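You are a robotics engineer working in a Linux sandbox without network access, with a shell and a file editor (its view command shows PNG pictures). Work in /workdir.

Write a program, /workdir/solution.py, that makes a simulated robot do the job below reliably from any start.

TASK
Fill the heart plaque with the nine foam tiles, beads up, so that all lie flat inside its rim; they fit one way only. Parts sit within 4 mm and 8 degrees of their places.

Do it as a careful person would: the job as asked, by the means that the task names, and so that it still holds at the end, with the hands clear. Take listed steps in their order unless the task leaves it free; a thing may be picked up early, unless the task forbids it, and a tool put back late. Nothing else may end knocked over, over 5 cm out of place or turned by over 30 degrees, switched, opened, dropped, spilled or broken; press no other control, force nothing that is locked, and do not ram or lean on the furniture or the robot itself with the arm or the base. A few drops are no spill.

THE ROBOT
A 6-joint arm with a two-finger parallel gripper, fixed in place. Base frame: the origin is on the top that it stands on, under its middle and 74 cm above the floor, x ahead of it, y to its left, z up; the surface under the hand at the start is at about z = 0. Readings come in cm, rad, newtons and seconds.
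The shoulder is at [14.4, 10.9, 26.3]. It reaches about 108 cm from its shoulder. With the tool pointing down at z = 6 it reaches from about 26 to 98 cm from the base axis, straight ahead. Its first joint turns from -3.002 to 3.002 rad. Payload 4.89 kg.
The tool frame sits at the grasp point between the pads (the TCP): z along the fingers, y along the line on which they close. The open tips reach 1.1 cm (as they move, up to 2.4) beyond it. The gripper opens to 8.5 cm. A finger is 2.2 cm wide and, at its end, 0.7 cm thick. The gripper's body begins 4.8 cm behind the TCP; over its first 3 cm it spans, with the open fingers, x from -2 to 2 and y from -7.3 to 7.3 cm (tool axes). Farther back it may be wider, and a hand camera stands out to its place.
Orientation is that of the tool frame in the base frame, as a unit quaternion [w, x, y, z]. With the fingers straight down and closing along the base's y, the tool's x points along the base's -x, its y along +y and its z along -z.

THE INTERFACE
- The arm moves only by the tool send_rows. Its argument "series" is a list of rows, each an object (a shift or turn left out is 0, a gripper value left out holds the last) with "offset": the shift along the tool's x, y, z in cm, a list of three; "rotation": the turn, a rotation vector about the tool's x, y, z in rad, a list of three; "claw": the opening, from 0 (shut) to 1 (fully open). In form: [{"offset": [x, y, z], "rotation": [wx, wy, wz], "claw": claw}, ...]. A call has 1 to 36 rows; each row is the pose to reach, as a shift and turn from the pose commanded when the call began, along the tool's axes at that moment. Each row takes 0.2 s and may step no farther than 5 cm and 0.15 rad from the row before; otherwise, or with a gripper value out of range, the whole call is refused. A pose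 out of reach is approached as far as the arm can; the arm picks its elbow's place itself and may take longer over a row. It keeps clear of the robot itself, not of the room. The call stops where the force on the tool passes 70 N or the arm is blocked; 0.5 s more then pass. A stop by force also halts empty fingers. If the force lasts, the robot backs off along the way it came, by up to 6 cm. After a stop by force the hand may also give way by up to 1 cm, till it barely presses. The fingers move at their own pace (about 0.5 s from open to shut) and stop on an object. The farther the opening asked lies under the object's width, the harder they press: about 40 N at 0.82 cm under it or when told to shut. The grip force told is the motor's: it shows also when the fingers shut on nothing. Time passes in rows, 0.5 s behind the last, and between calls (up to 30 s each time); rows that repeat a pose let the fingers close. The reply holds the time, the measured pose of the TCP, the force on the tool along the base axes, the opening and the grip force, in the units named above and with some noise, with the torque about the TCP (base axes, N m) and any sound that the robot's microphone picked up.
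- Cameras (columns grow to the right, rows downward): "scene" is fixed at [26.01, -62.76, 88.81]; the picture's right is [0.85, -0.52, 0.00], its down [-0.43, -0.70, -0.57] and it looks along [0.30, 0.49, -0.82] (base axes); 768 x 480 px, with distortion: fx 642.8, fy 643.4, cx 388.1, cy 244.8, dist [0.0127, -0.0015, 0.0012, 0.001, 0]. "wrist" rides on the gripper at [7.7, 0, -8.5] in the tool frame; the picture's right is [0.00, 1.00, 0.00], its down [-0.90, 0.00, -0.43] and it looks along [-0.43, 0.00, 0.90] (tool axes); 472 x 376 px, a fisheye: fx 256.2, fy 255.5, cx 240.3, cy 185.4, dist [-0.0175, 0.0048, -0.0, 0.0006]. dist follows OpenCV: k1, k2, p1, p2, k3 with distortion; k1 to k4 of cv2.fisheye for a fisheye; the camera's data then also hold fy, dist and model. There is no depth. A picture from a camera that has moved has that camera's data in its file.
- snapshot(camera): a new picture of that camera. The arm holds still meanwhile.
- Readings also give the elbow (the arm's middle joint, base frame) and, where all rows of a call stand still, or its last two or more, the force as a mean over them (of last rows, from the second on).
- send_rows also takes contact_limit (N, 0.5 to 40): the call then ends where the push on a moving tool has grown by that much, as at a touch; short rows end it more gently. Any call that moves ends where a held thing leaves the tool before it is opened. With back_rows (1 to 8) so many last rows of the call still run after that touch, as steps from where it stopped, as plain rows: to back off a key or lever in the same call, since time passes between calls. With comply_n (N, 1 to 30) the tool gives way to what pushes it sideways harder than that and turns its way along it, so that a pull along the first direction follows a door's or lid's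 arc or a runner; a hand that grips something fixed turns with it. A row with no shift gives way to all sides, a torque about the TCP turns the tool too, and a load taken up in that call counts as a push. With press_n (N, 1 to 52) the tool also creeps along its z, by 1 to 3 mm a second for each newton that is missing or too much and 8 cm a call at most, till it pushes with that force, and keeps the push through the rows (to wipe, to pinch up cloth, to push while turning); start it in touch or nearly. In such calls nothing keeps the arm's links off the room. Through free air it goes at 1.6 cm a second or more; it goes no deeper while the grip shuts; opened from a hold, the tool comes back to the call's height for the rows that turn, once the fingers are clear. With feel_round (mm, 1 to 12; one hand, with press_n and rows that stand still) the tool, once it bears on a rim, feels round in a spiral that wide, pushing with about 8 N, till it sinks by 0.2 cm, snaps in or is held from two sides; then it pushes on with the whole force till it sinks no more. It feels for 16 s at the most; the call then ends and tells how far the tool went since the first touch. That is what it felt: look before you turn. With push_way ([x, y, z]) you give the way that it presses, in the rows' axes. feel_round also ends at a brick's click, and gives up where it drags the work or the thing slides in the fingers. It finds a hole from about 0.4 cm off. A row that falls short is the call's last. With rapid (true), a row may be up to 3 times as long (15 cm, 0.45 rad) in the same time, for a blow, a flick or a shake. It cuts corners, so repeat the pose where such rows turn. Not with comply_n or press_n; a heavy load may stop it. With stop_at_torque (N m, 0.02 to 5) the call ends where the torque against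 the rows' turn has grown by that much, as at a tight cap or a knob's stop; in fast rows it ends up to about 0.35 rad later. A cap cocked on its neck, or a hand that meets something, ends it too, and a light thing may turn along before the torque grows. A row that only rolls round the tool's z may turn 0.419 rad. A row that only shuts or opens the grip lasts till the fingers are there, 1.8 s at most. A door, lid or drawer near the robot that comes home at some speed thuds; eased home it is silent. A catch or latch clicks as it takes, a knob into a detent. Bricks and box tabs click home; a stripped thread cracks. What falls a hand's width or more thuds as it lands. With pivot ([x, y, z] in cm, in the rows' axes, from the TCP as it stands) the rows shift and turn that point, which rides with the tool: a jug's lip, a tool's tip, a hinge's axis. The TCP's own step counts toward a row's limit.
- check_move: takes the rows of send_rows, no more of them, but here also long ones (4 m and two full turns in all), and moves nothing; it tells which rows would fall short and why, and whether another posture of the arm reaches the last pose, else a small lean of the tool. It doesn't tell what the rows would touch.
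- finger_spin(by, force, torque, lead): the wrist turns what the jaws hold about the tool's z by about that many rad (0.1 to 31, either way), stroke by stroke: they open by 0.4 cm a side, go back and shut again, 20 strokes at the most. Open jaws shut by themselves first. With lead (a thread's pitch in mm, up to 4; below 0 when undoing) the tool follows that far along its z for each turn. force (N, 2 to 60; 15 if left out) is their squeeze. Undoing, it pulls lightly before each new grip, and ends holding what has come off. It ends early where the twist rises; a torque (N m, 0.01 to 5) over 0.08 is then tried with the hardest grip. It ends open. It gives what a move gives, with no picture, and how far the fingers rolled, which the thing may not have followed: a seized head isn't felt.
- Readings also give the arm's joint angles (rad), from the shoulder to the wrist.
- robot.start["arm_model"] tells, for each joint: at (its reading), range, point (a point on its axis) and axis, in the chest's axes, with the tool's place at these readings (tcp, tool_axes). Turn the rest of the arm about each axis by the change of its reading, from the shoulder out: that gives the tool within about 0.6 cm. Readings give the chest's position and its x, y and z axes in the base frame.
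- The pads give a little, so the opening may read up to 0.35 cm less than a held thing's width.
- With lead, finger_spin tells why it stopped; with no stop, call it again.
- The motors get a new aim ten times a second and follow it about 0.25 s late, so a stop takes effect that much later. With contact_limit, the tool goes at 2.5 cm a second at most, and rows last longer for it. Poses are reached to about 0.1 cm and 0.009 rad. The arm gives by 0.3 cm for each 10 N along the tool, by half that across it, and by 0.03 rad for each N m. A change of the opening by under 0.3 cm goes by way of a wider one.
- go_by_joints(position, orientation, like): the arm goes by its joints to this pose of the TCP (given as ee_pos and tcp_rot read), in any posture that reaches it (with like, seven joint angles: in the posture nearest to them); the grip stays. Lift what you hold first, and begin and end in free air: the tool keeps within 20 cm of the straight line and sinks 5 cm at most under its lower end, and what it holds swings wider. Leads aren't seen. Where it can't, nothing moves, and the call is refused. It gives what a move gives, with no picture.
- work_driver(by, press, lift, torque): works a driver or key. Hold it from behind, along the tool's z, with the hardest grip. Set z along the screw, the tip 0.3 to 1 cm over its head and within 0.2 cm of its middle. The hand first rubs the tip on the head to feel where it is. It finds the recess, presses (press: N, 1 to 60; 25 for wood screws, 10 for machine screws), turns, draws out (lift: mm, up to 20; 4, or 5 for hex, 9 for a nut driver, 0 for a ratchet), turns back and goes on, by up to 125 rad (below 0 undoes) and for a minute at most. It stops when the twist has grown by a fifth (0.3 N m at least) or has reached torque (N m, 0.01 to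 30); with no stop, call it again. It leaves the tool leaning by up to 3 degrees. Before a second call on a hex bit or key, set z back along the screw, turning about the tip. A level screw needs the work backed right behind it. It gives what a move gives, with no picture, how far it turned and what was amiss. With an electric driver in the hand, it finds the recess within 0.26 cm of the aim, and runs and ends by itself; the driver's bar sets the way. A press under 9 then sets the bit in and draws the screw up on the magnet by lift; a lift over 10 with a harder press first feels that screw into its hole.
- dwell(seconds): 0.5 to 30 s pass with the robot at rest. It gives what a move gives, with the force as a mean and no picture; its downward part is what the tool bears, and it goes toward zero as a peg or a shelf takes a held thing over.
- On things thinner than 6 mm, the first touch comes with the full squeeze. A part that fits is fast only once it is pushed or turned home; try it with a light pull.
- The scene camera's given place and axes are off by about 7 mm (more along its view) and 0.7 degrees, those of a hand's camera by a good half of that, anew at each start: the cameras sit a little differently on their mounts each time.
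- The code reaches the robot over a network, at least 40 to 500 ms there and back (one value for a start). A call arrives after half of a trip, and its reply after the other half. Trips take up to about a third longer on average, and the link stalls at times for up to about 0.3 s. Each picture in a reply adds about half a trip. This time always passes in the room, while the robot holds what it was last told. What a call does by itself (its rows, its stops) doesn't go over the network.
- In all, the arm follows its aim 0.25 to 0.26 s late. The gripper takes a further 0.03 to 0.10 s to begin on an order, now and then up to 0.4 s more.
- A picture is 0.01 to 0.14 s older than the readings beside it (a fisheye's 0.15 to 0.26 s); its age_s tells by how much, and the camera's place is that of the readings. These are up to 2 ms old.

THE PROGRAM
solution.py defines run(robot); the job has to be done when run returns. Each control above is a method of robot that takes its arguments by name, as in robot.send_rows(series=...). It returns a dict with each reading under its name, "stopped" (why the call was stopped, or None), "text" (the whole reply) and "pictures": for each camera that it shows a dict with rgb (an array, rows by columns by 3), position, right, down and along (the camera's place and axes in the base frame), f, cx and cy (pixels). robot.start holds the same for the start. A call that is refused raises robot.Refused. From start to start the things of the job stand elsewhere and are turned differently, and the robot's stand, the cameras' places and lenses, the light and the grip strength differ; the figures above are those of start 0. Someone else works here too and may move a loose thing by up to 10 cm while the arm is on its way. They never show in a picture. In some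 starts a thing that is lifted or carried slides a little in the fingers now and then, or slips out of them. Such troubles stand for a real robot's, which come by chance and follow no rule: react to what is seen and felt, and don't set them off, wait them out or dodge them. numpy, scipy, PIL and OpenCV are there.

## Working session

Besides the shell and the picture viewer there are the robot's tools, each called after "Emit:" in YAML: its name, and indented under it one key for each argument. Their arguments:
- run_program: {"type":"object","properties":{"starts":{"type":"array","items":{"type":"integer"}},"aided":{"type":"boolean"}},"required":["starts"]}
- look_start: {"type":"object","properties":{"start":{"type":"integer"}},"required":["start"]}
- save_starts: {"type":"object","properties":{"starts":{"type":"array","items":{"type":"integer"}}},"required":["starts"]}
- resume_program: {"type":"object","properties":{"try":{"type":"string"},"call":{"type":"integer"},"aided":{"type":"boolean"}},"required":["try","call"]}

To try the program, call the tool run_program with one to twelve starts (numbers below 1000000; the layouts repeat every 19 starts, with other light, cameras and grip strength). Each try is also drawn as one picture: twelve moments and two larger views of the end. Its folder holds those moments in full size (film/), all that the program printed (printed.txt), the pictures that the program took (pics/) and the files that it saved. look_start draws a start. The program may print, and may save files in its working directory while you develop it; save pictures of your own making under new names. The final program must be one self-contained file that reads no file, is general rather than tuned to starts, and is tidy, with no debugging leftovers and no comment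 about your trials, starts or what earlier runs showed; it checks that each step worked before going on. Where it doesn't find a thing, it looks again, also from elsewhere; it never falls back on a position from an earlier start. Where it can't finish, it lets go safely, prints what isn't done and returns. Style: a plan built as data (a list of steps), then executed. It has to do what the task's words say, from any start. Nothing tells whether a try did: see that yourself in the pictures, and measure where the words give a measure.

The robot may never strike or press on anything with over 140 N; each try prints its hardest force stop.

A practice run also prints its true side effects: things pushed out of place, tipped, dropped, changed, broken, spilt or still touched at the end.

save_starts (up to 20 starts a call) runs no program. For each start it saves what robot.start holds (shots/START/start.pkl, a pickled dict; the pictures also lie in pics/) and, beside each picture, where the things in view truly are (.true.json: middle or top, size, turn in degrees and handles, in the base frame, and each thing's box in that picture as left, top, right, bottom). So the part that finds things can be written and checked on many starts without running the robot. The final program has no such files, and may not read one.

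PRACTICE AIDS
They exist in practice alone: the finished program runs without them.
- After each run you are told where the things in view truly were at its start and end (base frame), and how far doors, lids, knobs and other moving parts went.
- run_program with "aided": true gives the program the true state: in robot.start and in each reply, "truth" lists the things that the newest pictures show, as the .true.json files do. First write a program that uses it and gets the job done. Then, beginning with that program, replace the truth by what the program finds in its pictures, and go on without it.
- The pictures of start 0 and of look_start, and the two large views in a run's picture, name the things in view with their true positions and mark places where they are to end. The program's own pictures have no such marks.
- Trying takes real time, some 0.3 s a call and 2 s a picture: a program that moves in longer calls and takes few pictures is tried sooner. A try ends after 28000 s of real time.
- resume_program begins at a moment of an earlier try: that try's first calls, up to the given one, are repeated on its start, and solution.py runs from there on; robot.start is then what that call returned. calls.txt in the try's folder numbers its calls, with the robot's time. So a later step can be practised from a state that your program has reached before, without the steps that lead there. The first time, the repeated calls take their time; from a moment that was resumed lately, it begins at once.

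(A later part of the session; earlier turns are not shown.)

Emit:
run_program:
  starts: [7,13,10,16]
  aided: true

```text
start 7: the program ran to its end; ended at 212 s after 171 calls; force stops 0; side effects: none; picture: runs/013_start7/film.png
truly, at the start (base frame, cm): foam tile middle [74.0, 12.7, 1.8], turned 109.0 degrees; foam tile middle [34.7, 26.1, 1.8], turned -137.0 degrees; foam tile middle [85.4, 32.7, 1.8], turned -13.0 degrees; foam tile middle [56.6, 47.9, 1.0], turned 142.0 degrees; foam tile middle [69.2, 52.6, 1.0], turned 111.0 degrees; foam tile middle [38.9, 11.7, 1.8], turned 168.0 degrees; foam tile middle [28.7, 15.7, 1.8], turned -90.0 degrees; foam tile middle [49.2, 11.4, 1.8], turned 88.0 degrees; foam tile middle [62.5, 10.4, 1.8], turned -146.0 degrees; heart plaque middle [50.5, 25.3, 1.6], turned 0.0 degrees; heart mosaic board middle [50.5, 25.5, 0.8], turned 0.0 degrees
truly, at the end (base frame, cm): foam tile middle [74.0, 12.7, 1.8], turned 109.0 degrees; foam tile middle [34.7, 26.1, 1.8], turned -137.0 degrees; foam tile middle [85.4, 32.7, 1.8], turned -13.0 degrees; foam tile middle [56.6, 47.9, 1.0], turned 142.0 degrees; foam tile middle [69.2, 52.6, 1.0], turned 111.0 degrees; foam tile middle [38.9, 11.7, 1.8], turned 168.0 degrees; foam tile middle [28.7, 15.7, 1.8], turned -90.0 degrees; foam tile middle [49.2, 11.4, 1.8], turned 88.0 degrees; foam tile middle [62.5, 10.4, 1.8], turned -146.0 degrees; heart mosaic board middle [50.5, 25.5, 0.8], turned 0.0 degrees; heart plaque middle [50.5, 25.3, 1.6], turned 0.0 degrees
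green [56.6 48.1] 13 calls
yellow [34.9 26.1] 13 calls
pink [28.9 16.1] 13 calls
blue [85.4 32.6] 13 calls
red [74.1 12.7] 17 calls
orange [68.8 52.8] 13 calls
purple [39.  11.7] 13 calls
teal [48.8 11.6] 17 calls
white [62.8 10.4] 35 calls
Not done: these tiles are not seated in the heart: green, yellow, pink, blue, red, orange, purple, teal, white.

start 13: the program ran to its end; ended at 193 s after 153 calls; force stops 0; side effects: none; picture: runs/013_start13/film.png
truly, at the start (base frame, cm): foam tile middle [55.4, -31.5, 1.8], turned 144.0 degrees; foam tile middle [22.5, 21.1, 1.8], turned -135.0 degrees; foam tile middle [79.8, -18.3, 1.8], turned -49.0 degrees; foam tile middle [32.2, -13.4, 1.6], turned -32.0 degrees; foam tile middle [39.7, -17.5, 1.8], turned -33.0 degrees; foam tile middle [23.2, -0.5, 1.8], turned -51.0 degrees; foam tile middle [51.2, 11.6, 1.8], turned -69.0 degrees; foam tile middle [65.0, 2.5, 1.6], turned 48.0 degrees; foam tile middle [68.3, -22.6, 1.8], turned 107.0 degrees; white paper pad middle [42.1, 40.7, 1.5], turned -46.0 degrees; heart plaque middle [46.5, -3.7, 1.6], turned -45.0 degrees; heart mosaic board middle [46.7, -3.5, 0.8], turned -45.0 degrees; blue paper pad middle [30.1, 52.7, 1.1], turned -46.0 degrees
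truly, at the end (base frame, cm): foam tile middle [55.4, -31.5, 1.8], turned 144.0 degrees; foam tile middle [22.5, 21.1, 1.8], turned -135.0 degrees; foam tile middle [79.8, -18.3, 1.8], turned -49.0 degrees; foam tile middle [32.2, -13.4, 1.6], turned -32.0 degrees; foam tile middle [39.7, -17.5, 1.8], turned -33.0 degrees; foam tile middle [23.2, -0.5, 1.8], turned -51.0 degrees; foam tile middle [51.2, 11.6, 1.8], turned -69.0 degrees; foam tile middle [65.0, 2.5, 1.6], turned 48.0 degrees; foam tile middle [68.3, -22.6, 1.8], turned 107.0 degrees; green paper pad middle [90.9, -8.1, 0.8], turned -45.0 degrees; heart plaque middle [46.5, -3.7, 1.6], turned -45.0 degrees; heart mosaic board middle [46.7, -3.5, 0.8], turned -45.0 degrees; orange paper pad middle [102.9, -20.2, 1.3], turned -44.0 degrees
green [ 32.3 -13.5] 17 calls
yellow [22.6 21.1] 13 calls
pink [51.2 12. ] 13 calls
blue [ 79.8 -18.4] 13 calls
red [ 55.5 -31.5] 17 calls
orange [ 40.2 -17.5] 17 calls
purple [23.2 -0.4] 13 calls
teal [64.6  2.7] 13 calls
white [ 68.1 -22.9] 13 calls
Not done: these tiles are not seated in the heart: green, yellow, pink, blue, red, orange, purple, teal, white.

start 10: the program ran to its end; ended at 232 s after 193 calls; force stops 0; side effects: none; picture: runs/013_start10/film.png
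truly, at the start (base frame, cm): foam tile middle [84.7, 39.1, 1.8], turned -40.0 degrees; foam tile middle [33.0, 43.4, 1.8], turned -35.0 degrees; foam tile middle [67.1, 27.7, 1.8], turned -140.0 degrees; foam tile middle [46.3, 44.2, 1.8], turned -119.0 degrees; foam tile middle [78.6, 27.1, 1.8], turned -140.0 degrees; foam tile middle [31.6, 20.2, 1.8], turned 13.0 degrees; foam tile middle [23.1, 39.8, 1.8], turned -123.0 degrees; foam tile middle [58.6, 44.9, 1.8], turned -16.0 degrees; foam tile middle [64.0, 13.6, 1.5], turned -51.0 degrees; heart plaque middle [50.5, 30.3, 1.6], turned 0.0 degrees; heart mosaic board middle [50.5, 30.5, 0.8], turned 0.0 degrees
truly, at the end (base frame, cm): foam tile middle [84.7, 39.1, 1.8], turned -40.0 degrees; foam tile middle [33.0, 43.4, 1.8], turned -35.0 degrees; foam tile middle [67.1, 27.7, 1.8], turned -140.0 degrees; foam tile middle [46.3, 44.2, 1.8], turned -119.0 degrees; foam tile middle [78.6, 27.1, 1.8], turned -140.0 degrees; foam tile middle [31.6, 20.2, 1.8], turned 13.0 degrees; foam tile middle [23.1, 39.8, 1.8], turned -123.0 degrees; foam tile middle [58.6, 44.9, 1.8], turned -16.0 degrees; foam tile middle [64.0, 13.6, 1.5], turned -51.0 degrees; heart mosaic board middle [50.5, 30.5, 0.8], turned 0.0 degrees; heart plaque middle [50.5, 30.3, 1.6], turned 0.0 degrees
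green [46.1 44.2] 13 calls
yellow [33.  43.6] 13 calls
pink [23.4 40. ] 13 calls
blue [67.  27.7] 13 calls
red [84.6 39.1] 17 calls
orange [78.5 26.6] 13 calls
purple [31.5 20.2] 13 calls
teal [58.9 45.2] 13 calls
white [64.  14.3] 57 calls
Not done: these tiles are not seated in the heart: green, yellow, pink, blue, red, orange, purple, teal, white.

start 16: the program ran to its end; ended at 249 s after 187 calls; force stops 0; side effects: none; picture: runs/013_start16/film.png
truly, at the start (base frame, cm): foam tile middle [3.4, 69.8, 1.7], turned 63.0 degrees; foam tile middle [-11.9, 43.4, 1.8], turned -127.0 degrees; foam tile middle [18.3, 83.6, 1.8], turned -90.0 degrees; foam tile middle [-5.4, 49.5, 1.8], turned 89.0 degrees; foam tile middle [37.4, 44.7, 1.0], turned -139.0 degrees; foam tile middle [-9.0, 72.6, 1.0], turned 42.0 degrees; foam tile middle [16.9, 32.6, 1.0], turned 140.0 degrees; foam tile middle [31.0, 62.7, 1.8], turned -41.0 degrees; foam tile middle [23.7, 46.2, 1.8], turned 153.0 degrees; heart plaque middle [14.3, 57.1, 1.6], turned 45.0 degrees; heart mosaic board middle [14.1, 57.3, 0.8], turned 45.0 degrees
truly, at the end (base frame, cm): foam tile middle [3.4, 69.8, 1.7], turned 63.0 degrees; foam tile middle [-11.9, 43.4, 1.8], turned -127.0 degrees; foam tile middle [18.3, 83.6, 1.8], turned -90.0 degrees; foam tile middle [-5.4, 49.5, 1.8], turned 89.0 degrees; foam tile middle [37.4, 44.7, 1.0], turned -139.0 degrees; foam tile middle [-9.0, 72.6, 1.0], turned 42.0 degrees; foam tile middle [16.9, 32.6, 1.0], turned 140.0 degrees; foam tile middle [31.0, 62.7, 1.8], turned -41.0 degrees; foam tile middle [23.7, 46.2, 1.8], turned 153.0 degrees; heart mosaic board middle [14.1, 57.3, 0.8], turned 45.0 degrees;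 heart plaque middle [14.3, 57.1, 1.6], turned 45.0 degrees
green [-5.2 49.7] 13 calls
yellow [-11.7  43.4] 13 calls
pink [17.1 32.2] 13 calls
blue [18.3 83.6] 13 calls
red [ 3.6 69.5] 13 calls
orange [37.2 44.2] 17 calls
purple [-9.1 72.6] 13 calls
teal [31.3 62.9] 13 calls
white [23.8 45.9] 43 calls
Not done: these tiles are not seated in the heart: green, yellow, pink, blue, red, orange, purple, teal, white.
```

```bash
cd /workdir && cp dev/main.py solution.py && wc solution.py && python -m py_compile solution.py && sed -n 1,400p solution.py
```

```text
  936  5769 47216 solution.py
"""Fill the heart plaque with its nine foam tiles, each carried by its bead.

Lengths are in cm, angles in rad, and poses are 4 x 4 matrices. The plaque's frame lies on its
floor, with y from the heart's tip to its notch. A tile's frame lies on its underside, below the
bead, and has the plaque's axes once the tile is laid.
"""
from contextlib import contextmanager
from itertools import product

import cv2
import numpy as np
from scipy import ndimage
from scipy.spatial import cKDTree
from scipy.spatial.transform import Rotation

# The tiles in laying order. Each is the part of the heart nearest to its seed. A laid tile is slid
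# off its exact place by "snug", which gathers the play of the seams round the tiles still to come.
#              name       colour           seed              snug
TILE_TABLE = [("green", (55, 136, 77), (6.420, 3.387), (0.03, 0.04)),
              ("yellow", (217, 186, 52), (2.184, 4.491), (0.12, 0.03)),
              ("pink", (190, 105, 155), (3.996, -0.832), (0.12, 0.06)),
              ("blue", (45, 100, 196), (-6.628, 4.973), (-0.05, 0.02)),
              ("red", (208, 64, 75), (-2.212, 4.477), (-0.05, 0.06)),
              ("orange", (226, 125, 55), (-5.010, 0.279), (-0.10, 0.09)),
              ("purple", (123, 80, 185), (-0.331, 0.380), (-0.06, 0.11)),
              ("teal", (30, 140, 145), (-2.019, -3.422), (-0.06, 0.02)),
              ("white", (206, 200, 202), (1.216, -4.838), (0.00, 0.05))]

PLAN = ([("find_plaque",), ("calibrate",)]
        + [("lay", name) for name, *_ in TILE_TABLE]
        + [("inspect",)])

# The parts and the bench.
SEAM = 0.11                         # gap between two tiles
INSET = 0.537                       # from the rim's row of dots to the tiles
RIM_PLAY = 0.05                     # gap between a tile and the rim
THICK = 0.6                         # height of a tile and of the rim
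FLANK = 0.43                        # how much of a tile's side shows in a picture
BEAD_WIDTH, BEAD_TOP = 1.25, 2.05
BOARD_Z, FLOOR_Z = 0.8, 1.7         # the board's top and the plaque's floor, above the table
DOT_COUNT, DOT_Z = 139, 0.76        # the bright dots on the rim
WOOD = np.array([200.0, 170.0, 130.0])
WALL_Y = 36.5                       # the wall behind the board, in the plaque's frame
SHELF = (25.5, 20.0, 4.6)           # the inner upper corner of the shelves on either side
NEAT, PASSABLE = 0.22, 0.32         # how far off its place a tile may be, at first and after some tries

# The hand.
TIP = 2.4                           # from the TCP to the ends of the nearly shut fingers
PAD = 1.1                           # half a finger's width
OPEN = 0.28                         # clears a bead and stays off the beads next to it
LOOK_Z = 10.5                       # lowest TCP height at which the empty hand travels
DOWN = np.diag([-1.0, 1.0, -1.0, 1.0])
HULL = np.array([(x, side * y, z) for side in (-1, 1) for x, y, z in        # camera, knuckles and wrist
                 ((10.5, 2, -8.5), (2, 6.5, -3), (-2, 6.5, -3), (5, 5, -25), (-5, 5, -25))])

# Where the hand looks round for a tile from: x and y in the plaque's frame, and its roll.
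LOOKOUTS = ((0, 0, 1.5), (18, 0, 2.6), (-14, 0, 0), (12, -14, 1.5), (-10, -14, -1.5), (0, 14, -1.5), (-24, 6, 0))

# How far a fit may move a tile, along and about three axes, and the tilts that it starts from.
LOOSE = (1, 1, 1, 0.2, 0.2, 0.3)
LEVEL = (1, 1, 1e-4, 1e-5, 1e-5, 0.3)
SLID = (0.02, 0.02, 0.4, 0.002, 0.003, 0.2)
TIPPED = (0.4, 0.05, 0.4, 0.05, 0.15, 0.2)
TILTS = ((0, 0), (0.3, 0), (-0.3, 0), (0, 0.3), (0, -0.3))


class Failed(Exception):
    """A step did not work out."""


@contextmanager
def reported(subject):
    """Prints a failure and lets the work go on."""
    try:
        yield
    except Failed as trouble:
        print(f"{subject}: {trouble}")


# ---------------------------------------------------------------------------------------- geometry

def pose(x=0.0, y=0.0, z=0.0, rx=0.0, ry=0.0, rz=0.0):
    matrix = np.eye(4)
    matrix[:3, :3] = Rotation.from_rotvec([rx, ry, rz]).as_matrix()
    matrix[:3, 3] = x, y, z
    return matrix


def between(first, second):
    """The shift and rotation vector that lead from one pose to another, in the first one's axes."""
    step = np.linalg.inv(first) @ second
    return np.r_[step[:3, 3], Rotation.from_matrix(step[:3, :3]).as_rotvec()]


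def distance(first, second):
    """How far apart two poses are, seen from above."""
    return np.linalg.norm(first[:2, 3] - second[:2, 3])


def apply(matrix, points):
    return points @ matrix[:3, :3].T + matrix[:3, 3]


def at_height(points, z):
    return np.concatenate([points, np.zeros_like(points[..., :1]) + np.asarray(z)[..., None]], -1)


def unit(vectors):
    return vectors / (np.linalg.norm(vectors, axis=-1, keepdims=True) + 1e-9)


def wrap(angle):
    return (angle + np.pi) % (2 * np.pi) - np.pi


def sides(polygon):
    """The edge vectors and outward normals of an anticlockwise polygon."""
    edges = np.roll(polygon, -1, 0) - polygon
    return edges, unit(np.c_[edges[:, 1], -edges[:, 0]])


def spread(polygon, count):
    """Evenly spaced points round a polygon."""
    run_up = np.r_[0, np.cumsum(np.linalg.norm(sides(polygon)[0], axis=1))]
    stops = np.arange(count) / count * run_up[-1]
    return np.stack([np.interp(stops, run_up, np.r_[column, column[0]]) for column in polygon.T], 1)


def heart_outline():
    arc = np.radians(np.arange(-36, 145, 18))
    right = np.vstack([[0, -8.638], [3.997, 3.17] + 5.097 * np.c_[np.cos(arc), np.sin(arc)]])
    right[-1] -= right[-1, 0]
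    return np.vstack([right, right[-2:0:-1] * [-1, 1]])


HEART = heart_outline()
DOTS = at_height(spread(HEART, DOT_COUNT), DOT_Z)


def cut_out(limits):
    """The corners of the region within limits (normal, reach, label), and each edge's label."""
    corners = [(np.array(corner), None) for corner in ((-20, -20), (20, -20), (20, 20), (-20, 20))]
    for normal, reach, label in limits:
        kept = []
        for (here, old), (there, _) in zip(corners, corners[1:] + corners[:1]):
            near, far = normal @ here - reach, normal @ there - reach
            if near <= 0:
                kept.append((here, old))
            if near * far < 0:
                kept.append((here + (there - here) * near / (near - far), label if near < 0 else old))
        corners = kept
    return np.array([corner for corner, _ in corners]), [label for _, label in corners]


class Tile:
    """A tile's shape, colour and place in the plaque."""

    def __init__(self, name, colour, seed, snug):
        self.name, self.colour, self.pale = name, unit(np.array(colour)), np.ptp(colour) < 30
        limits = [(normal, normal @ corner - INSET, "rim")
                  for corner, edge, normal in zip(HEART, *sides(HEART))
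                  if (corner + edge / 2)[0] * seed[0] > 0 or normal[1] < 0]
        for other, _, far_seed, _ in TILE_TABLE:
            if other != name:
                normal = unit(np.subtract(far_seed, seed))
                limits.append((normal, normal @ np.add(far_seed, seed) / 2 - SEAM / 2, other))
        corners, self.neighbours = cut_out(limits)
        moments = cv2.moments(corners.astype(np.float32))
        middle = np.array([moments["m10"], moments["m01"]]) / moments["m00"]
        self.corners = corners - middle
        self.home, self.snug = pose(*middle), pose(*(middle + snug))
        edges, self.normals = sides(self.corners)
        marks = [(k, self.corners[k] + unit(edge) * along) for k, edge in enumerate(edges)
                 for along in np.arange(0.2, np.linalg.norm(edge) - 0.15, 0.1)]
        self.mark_edge = np.array([k for k, _ in marks])
        self.marks = np.array([point for _, point in marks])


TILES = {row[0]: Tile(*row) for row in TILE_TABLE}


def solve(residuals, guess, freedom, scale, rounds=6):
    """Robust least squares; each unknown is drawn to zero, with its freedom as standard deviation."""
    guess = np.array(guess, float)
    stiffness = np.diag(1 / np.square(freedom))
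    for _ in range(rounds):
        miss = residuals(guess)
        slopes = np.stack([residuals(guess + step) - miss for step in 1e-5 * np.eye(len(guess))]) / 1e-5
        weighted = slopes / (scale ** 2 + miss ** 2)
        guess -= np.linalg.solve(weighted @ slopes.T + stiffness, weighted @ miss + stiffness @ guess)
    return guess


# ------------------------------------------------------------------------------------------ vision

class View:
    """A picture with its camera. A hand camera's view also knows the hand and what the fingers hide."""

    def __init__(self, picture, hand=None, width=0.0):
        self.rgb = np.asarray(picture["rgb"], np.float32)
        self.focal = np.array([picture["f"], picture.get("fy", picture["f"])])
        self.centre = np.array([picture["cx"], picture["cy"]])
        self.dist = np.array(picture.get("dist", np.zeros(5)), float)
        self.fisheye = picture.get("model") == "fisheye"
        self.hand, self.width, self.balance = hand, width, np.ones(3)
        left, _, right = np.linalg.svd(np.c_[picture["right"], picture["down"], picture["along"]])
        self.eye = pose(*picture["position"])
        self.eye[:3, :3] = left @ right
        self.anchor = self.eye.copy()
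        if hand is not None:
            self.anchor[:3, 3] = hand[:3, 3]

    def mounted(self, mount):
        """Puts the hand camera where its mount says, counted from the TCP in the camera's given axes."""
        self.eye = self.anchor @ mount
        return self

    def project(self, points):
        local = apply(np.linalg.inv(self.eye), points)
        off_axis = np.hypot(local[..., 0], local[..., 1]) + 1e-9
        angle = np.arctan2(off_axis, local[..., 2])
        if self.fisheye:
            radius, terms = angle, self.dist
        else:
            radius, terms = np.tan(np.minimum(angle, 1.1)), self.dist[[0, 1, 4]]
        radius = radius * np.polyval(np.r_[terms[::-1], 1], radius ** 2)
        return local[..., :2] * (radius / off_axis)[..., None] * self.focal + self.centre

    def sees(self, points):
        pixels = self.project(points)
        seen = np.all((pixels > 6) & (pixels < np.array(self.rgb.shape[1::-1]) - 7), axis=-1)
        if self.fisheye:
            seen &= np.linalg.norm((pixels - self.centre) / self.focal, axis=-1) < 0.98
        if self.hand is not None:
            into_hand = np.linalg.inv(self.hand)
            eye = apply(into_hand, self.eye[:3, 3])
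            rays = apply(into_hand, points) - eye
            at_tips = eye + rays * (TIP - eye[2]) / np.maximum(rays[..., 2:], 1e-3)
            behind, outside = PAD - at_tips[..., 0], np.abs(at_tips[..., 1]) - self.width / 2
            seen &= (behind < 4.4) & ((behind < -0.1) | (outside < -0.2) | (outside > 1.3 + behind / 3))
        return seen

    def colours(self, pixels):
        return self.balance * np.maximum(cv2.remap(self.rgb, pixels.astype(np.float32), None, cv2.INTER_CUBIC), 0)

    def balance_on(self, plaque):
        """Takes out the camera's colour cast by the wooden board round the plaque."""
        patch = apply(plaque, grid(30, 12, 1.0) + [0, 0, BOARD_Z - FLOOR_Z])
        wooden = self.sees(patch) & (np.linalg.norm(patch - plaque[:3, 3], axis=-1) > 12)
        if wooden.sum() > 50:
            self.balance = self.balance * unit(WOOD) / np.median(unit(self.colours(self.project(patch))[wooden]), 0)
        return self


def grid(half_x, half_y, step):
    across, along = (np.arange(-round(half / step), round(half / step) + 1) * step for half in (half_x, half_y))
    return at_height(np.stack(np.meshgrid(across, along), -1), 0.0)


def match(evidence, polygon, step, turns, filled):
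    """For each cell of a map, the largest sum of evidence under a polygon centred there, and its turn."""
    half = int(np.linalg.norm(polygon, axis=1).max() / step) + 3
    best, best_turn = np.full(evidence.shape, -np.inf), np.zeros(evidence.shape)
    for turn in turns:
        corners = [np.int32(np.round((polygon @ pose(rz=turn)[:2, :2].T / step + half) * 4 + 1.5))]
        stencil = np.zeros((8 * half + 4,) * 2, np.float32)
        if filled:
            cv2.fillPoly(stencil, corners, 1.0)
        else:
            cv2.polylines(stencil, corners, True, 1.0, 3)
        stencil = cv2.resize(stencil, None, fx=0.25, fy=0.25, interpolation=cv2.INTER_AREA)
        total = cv2.filter2D(evidence.astype(np.float32), -1, stencil, borderType=cv2.BORDER_CONSTANT)
        best_turn[total > best] = turn
        best = np.maximum(best, total)
    return best * step / np.linalg.norm(sides(polygon)[0], axis=1).sum(), best_turn


def spot_plaque(view, frame, half, step, turns):
    """The best match for the dark heart-shaped rim round a frame: (score, pose)."""
    cells = grid(half, half, step)
    points = apply(frame, cells + [0, 0, THICK / 2])
    light = ndimage.grey_opening(np.log(view.colours(view.project(points))[..., 0] + 5), int(0.9 / step))
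    dark = np.clip(ndimage.black_tophat(light, int(3 / step)) / 0.6, 0, 1) * view.sees(points)
    score, turn = match(ndimage.gaussian_filter(dark, 0.25 / step) - ndimage.gaussian_filter(dark, 2 / step),
                        HEART, step, turns, filled=False)
    peak = np.unravel_index(score.argmax(), score.shape)
    return score[peak], frame @ pose(*cells[peak], rz=turn[peak])


def find_dots(view):
    """The pixels of small bright dots on a dark ground."""
    blue = view.rgb[..., 2]
    fine = cv2.GaussianBlur(blue, (0, 0), 0.7)
    peak = fine - cv2.GaussianBlur(blue, (0, 0), 1.6)
    ground = cv2.morphologyEx(fine, cv2.MORPH_OPEN, cv2.getStructuringElement(cv2.MORPH_ELLIPSE, (7, 7)))
    rows, columns = np.nonzero((peak == ndimage.maximum_filter(peak, 3)) & (peak > 3) & (ground < 0.72 * fine))
    return np.c_[columns, rows].astype(float)


def pair_dots(view, plaque):
    """The rim's dots that show where they are expected, and their exact pixels."""
    points = apply(plaque, DOTS)
    expected = view.project(points)
    shown = view.sees(points) & (cKDTree(find_dots(view)).query(expected)[0] < 2)
    size = 0.11 * view.focal[0] / np.linalg.norm(points[shown] - view.eye[:3, 3], axis=1)
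    window = grid(5, 5, 0.5)[..., :2].reshape(-1, 2)
    reach = np.square(window).sum(1) / size[:, None] ** 2
    pixels = expected[shown]
    for _ in range(8):
        blue = ndimage.map_coordinates(view.rgb[..., 2], (pixels[:, None] + window).T[::-1], order=1).T
        low = np.where(reach < 2.6, blue, 255).min(1, keepdims=True)
        high = np.where(reach < 1, blue, 0).max(1, keepdims=True)
        weight = np.clip((blue - low) / (high - low + 1e-6) - 0.35, 0, 0.3) * (reach < 2.6)
        pixels = pixels + weight @ window / (weight.sum(1, keepdims=True) + 1e-9)
    near = np.linalg.norm(pixels - expected[shown], axis=1) < 2
    return DOTS[shown][near], pixels[near]


def fit_rim(views, mount, plaque, freedom, bands):
    """Fits the camera's mount and the plaque's pose to the rim's dots: (mount, plaque, dots that agree).

    The row of dots is first matched as a curve, within ever narrower bands of pixels, then dot by dot.
    """
    def misses(change):
        new_mount, new_plaque = mount @ pose(*change[:6]), plaque @ pose(*change[6:])
        return np.concatenate([((view.mounted(new_mount).project(apply(new_plaque, points)) - pixels) * across)
                               .sum(-1).ravel() for view, points, pixels, across in pairs])

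    change = np.zeros(12)
    curve = at_height(spread(HEART, 2000), DOT_Z)
    for band in (*bands, None, None):
        pairs, guess = [], plaque @ pose(*change[6:])
        for view in views:
            view.mounted(mount @ pose(*change[:6]))
            if band:
                line, pixels = view.project(apply(guess, curve)), find_dots(view)
                off_line, nearest = cKDTree(line).query(pixels)
                keep = (off_line < band) & view.sees(apply(guess, curve[nearest]))
                pairs.append((view, curve[nearest[keep]], pixels[keep], sides(line)[1][nearest[keep]]))
            else:
                pairs.append((view, *pair_dots(view, guess), np.eye(2)[:, None]))
        change = solve(misses, change, freedom, band / 6 if band else 0.3)
    agreeing = np.sum(np.abs(misses(change)) < 0.6) / 2
    return mount @ pose(*change[:6]), plaque @ pose(*change[6:]), agreeing / len(views)


def likeness(colours, tile):
    """From 0 to 1, how much more the colours resemble this tile than the wood, grey or any other tile."""
    palette = np.array([tile.colour, unit(WOOD)] + [other.colour for other in TILES.values() if other is not tile])
    angles = np.arccos(np.clip(unit(colours + 1) @ palette.T, -1, 1))
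    own, rival = angles[..., 0], angles[..., 1:].min(-1)
    return np.clip(0.5 + 1.5 * (rival - own) / (rival + own), 0, 1) * np.clip(colours.max(-1) / 20 - 1, 0, 1)


def spot_tile(view, tile, frame, half, step, count=1):
    """The best matches for a tile lying about level round a frame, as a list of (score, pose)."""
    cells = grid(*half, step)
    points = apply(frame, cells + [0, 0, THICK - 0.1])
    colours, seen = view.colours(view.project(points)), view.sees(points)
    like = likeness(colours, tile) * seen
    relief, soft = (np.log(colours[..., 2] + 5), 0.06) if tile.pale else (like, 0.3)
    slope = np.array(np.gradient(ndimage.gaussian_filter(relief, 0.7 if tile.pale else 0.2 / step), step))
    slope *= seen / (np.linalg.norm(slope, axis=0) + soft)
    inflow = -np.gradient(slope[0], axis=0) - np.gradient(slope[1], axis=1)
    score, turn = match(inflow, tile.corners * (0.95 if tile.pale else 1), step, np.arange(0, 6.28, 0.1), filled=True)
    score *= np.minimum(ndimage.uniform_filter(like, int(3.5 / step)) / 0.6, 1)
    peaks = np.argwhere(score == ndimage.maximum_filter(score, int(5 / step)))
    peaks = sorted(map(tuple, peaks), key=lambda peak: -score[peak])[:count]
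    return [(score[peak], frame @ pose(*cells[peak], rz=turn[peak])) for peak in peaks]


def find_edges(view, tile, guess, band, hemmed):
    """Looks across a tile's expected outline for its edges: (tile points, pixels, normals, marks in sight).

    A side that faces the camera makes two steps: one of shade at its top, one of colour at its foot.
    Other edges, and those hemmed in by a neighbour or by shadow, make one step at the top.
    """
    top, foot = (apply(guess, at_height(tile.marks, z)) for z in (THICK, THICK - FLANK))
    outward = at_height(tile.normals[tile.mark_edge], 0.0) @ guess[:3, :3].T
    facing = np.sum((view.eye[:3, 3] - top) * outward, 1) > 0
    facing &= ~np.isin(tile.neighbours, hemmed)[tile.mark_edge]
    pixels = view.project(top)
    along = unit(view.project(top + 0.01 * np.cross(guess[:3, 2], outward)) - pixels)
    normals = np.c_[-along[:, 1], along[:, 0]]
    flank = (facing * np.sum((view.project(foot) - pixels) * normals, 1))[:, None]
    offsets = np.arange(-band - 2, band + 2.01, 0.25)

    def profile(start):
        line = pixels[:, None] + normals[:, None] * (start + offsets)[..., None]
        return sum(view.colours(line + aside * along[:, None]) for aside in (-1.5, 0, 1.5)) / 3

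    inner = profile(-2.0)
    hue = unit(inner)
    at_top, at_foot = (4 * ndimage.gaussian_filter1d(profile(start), 2.5, axis=1, order=1) for start in (0, flank))
    top_shade, foot_shade = np.sum(at_top * hue, -1), np.sum(at_foot * hue, -1)
    overlap = np.exp(-flank ** 2 / 4)
    strength = np.sqrt(3 * np.square(at_foot - foot_shade[..., None] * hue).sum(-1)
                       + np.where(foot_shade < 0, 1, 0.2) * foot_shade ** 2
                       + (top_shade - overlap * foot_shade) ** 2 / (1.15 - overlap ** 2))
    score = strength * likeness(inner, tile) * np.exp(-0.3 * (offsets / band) ** 2)
```

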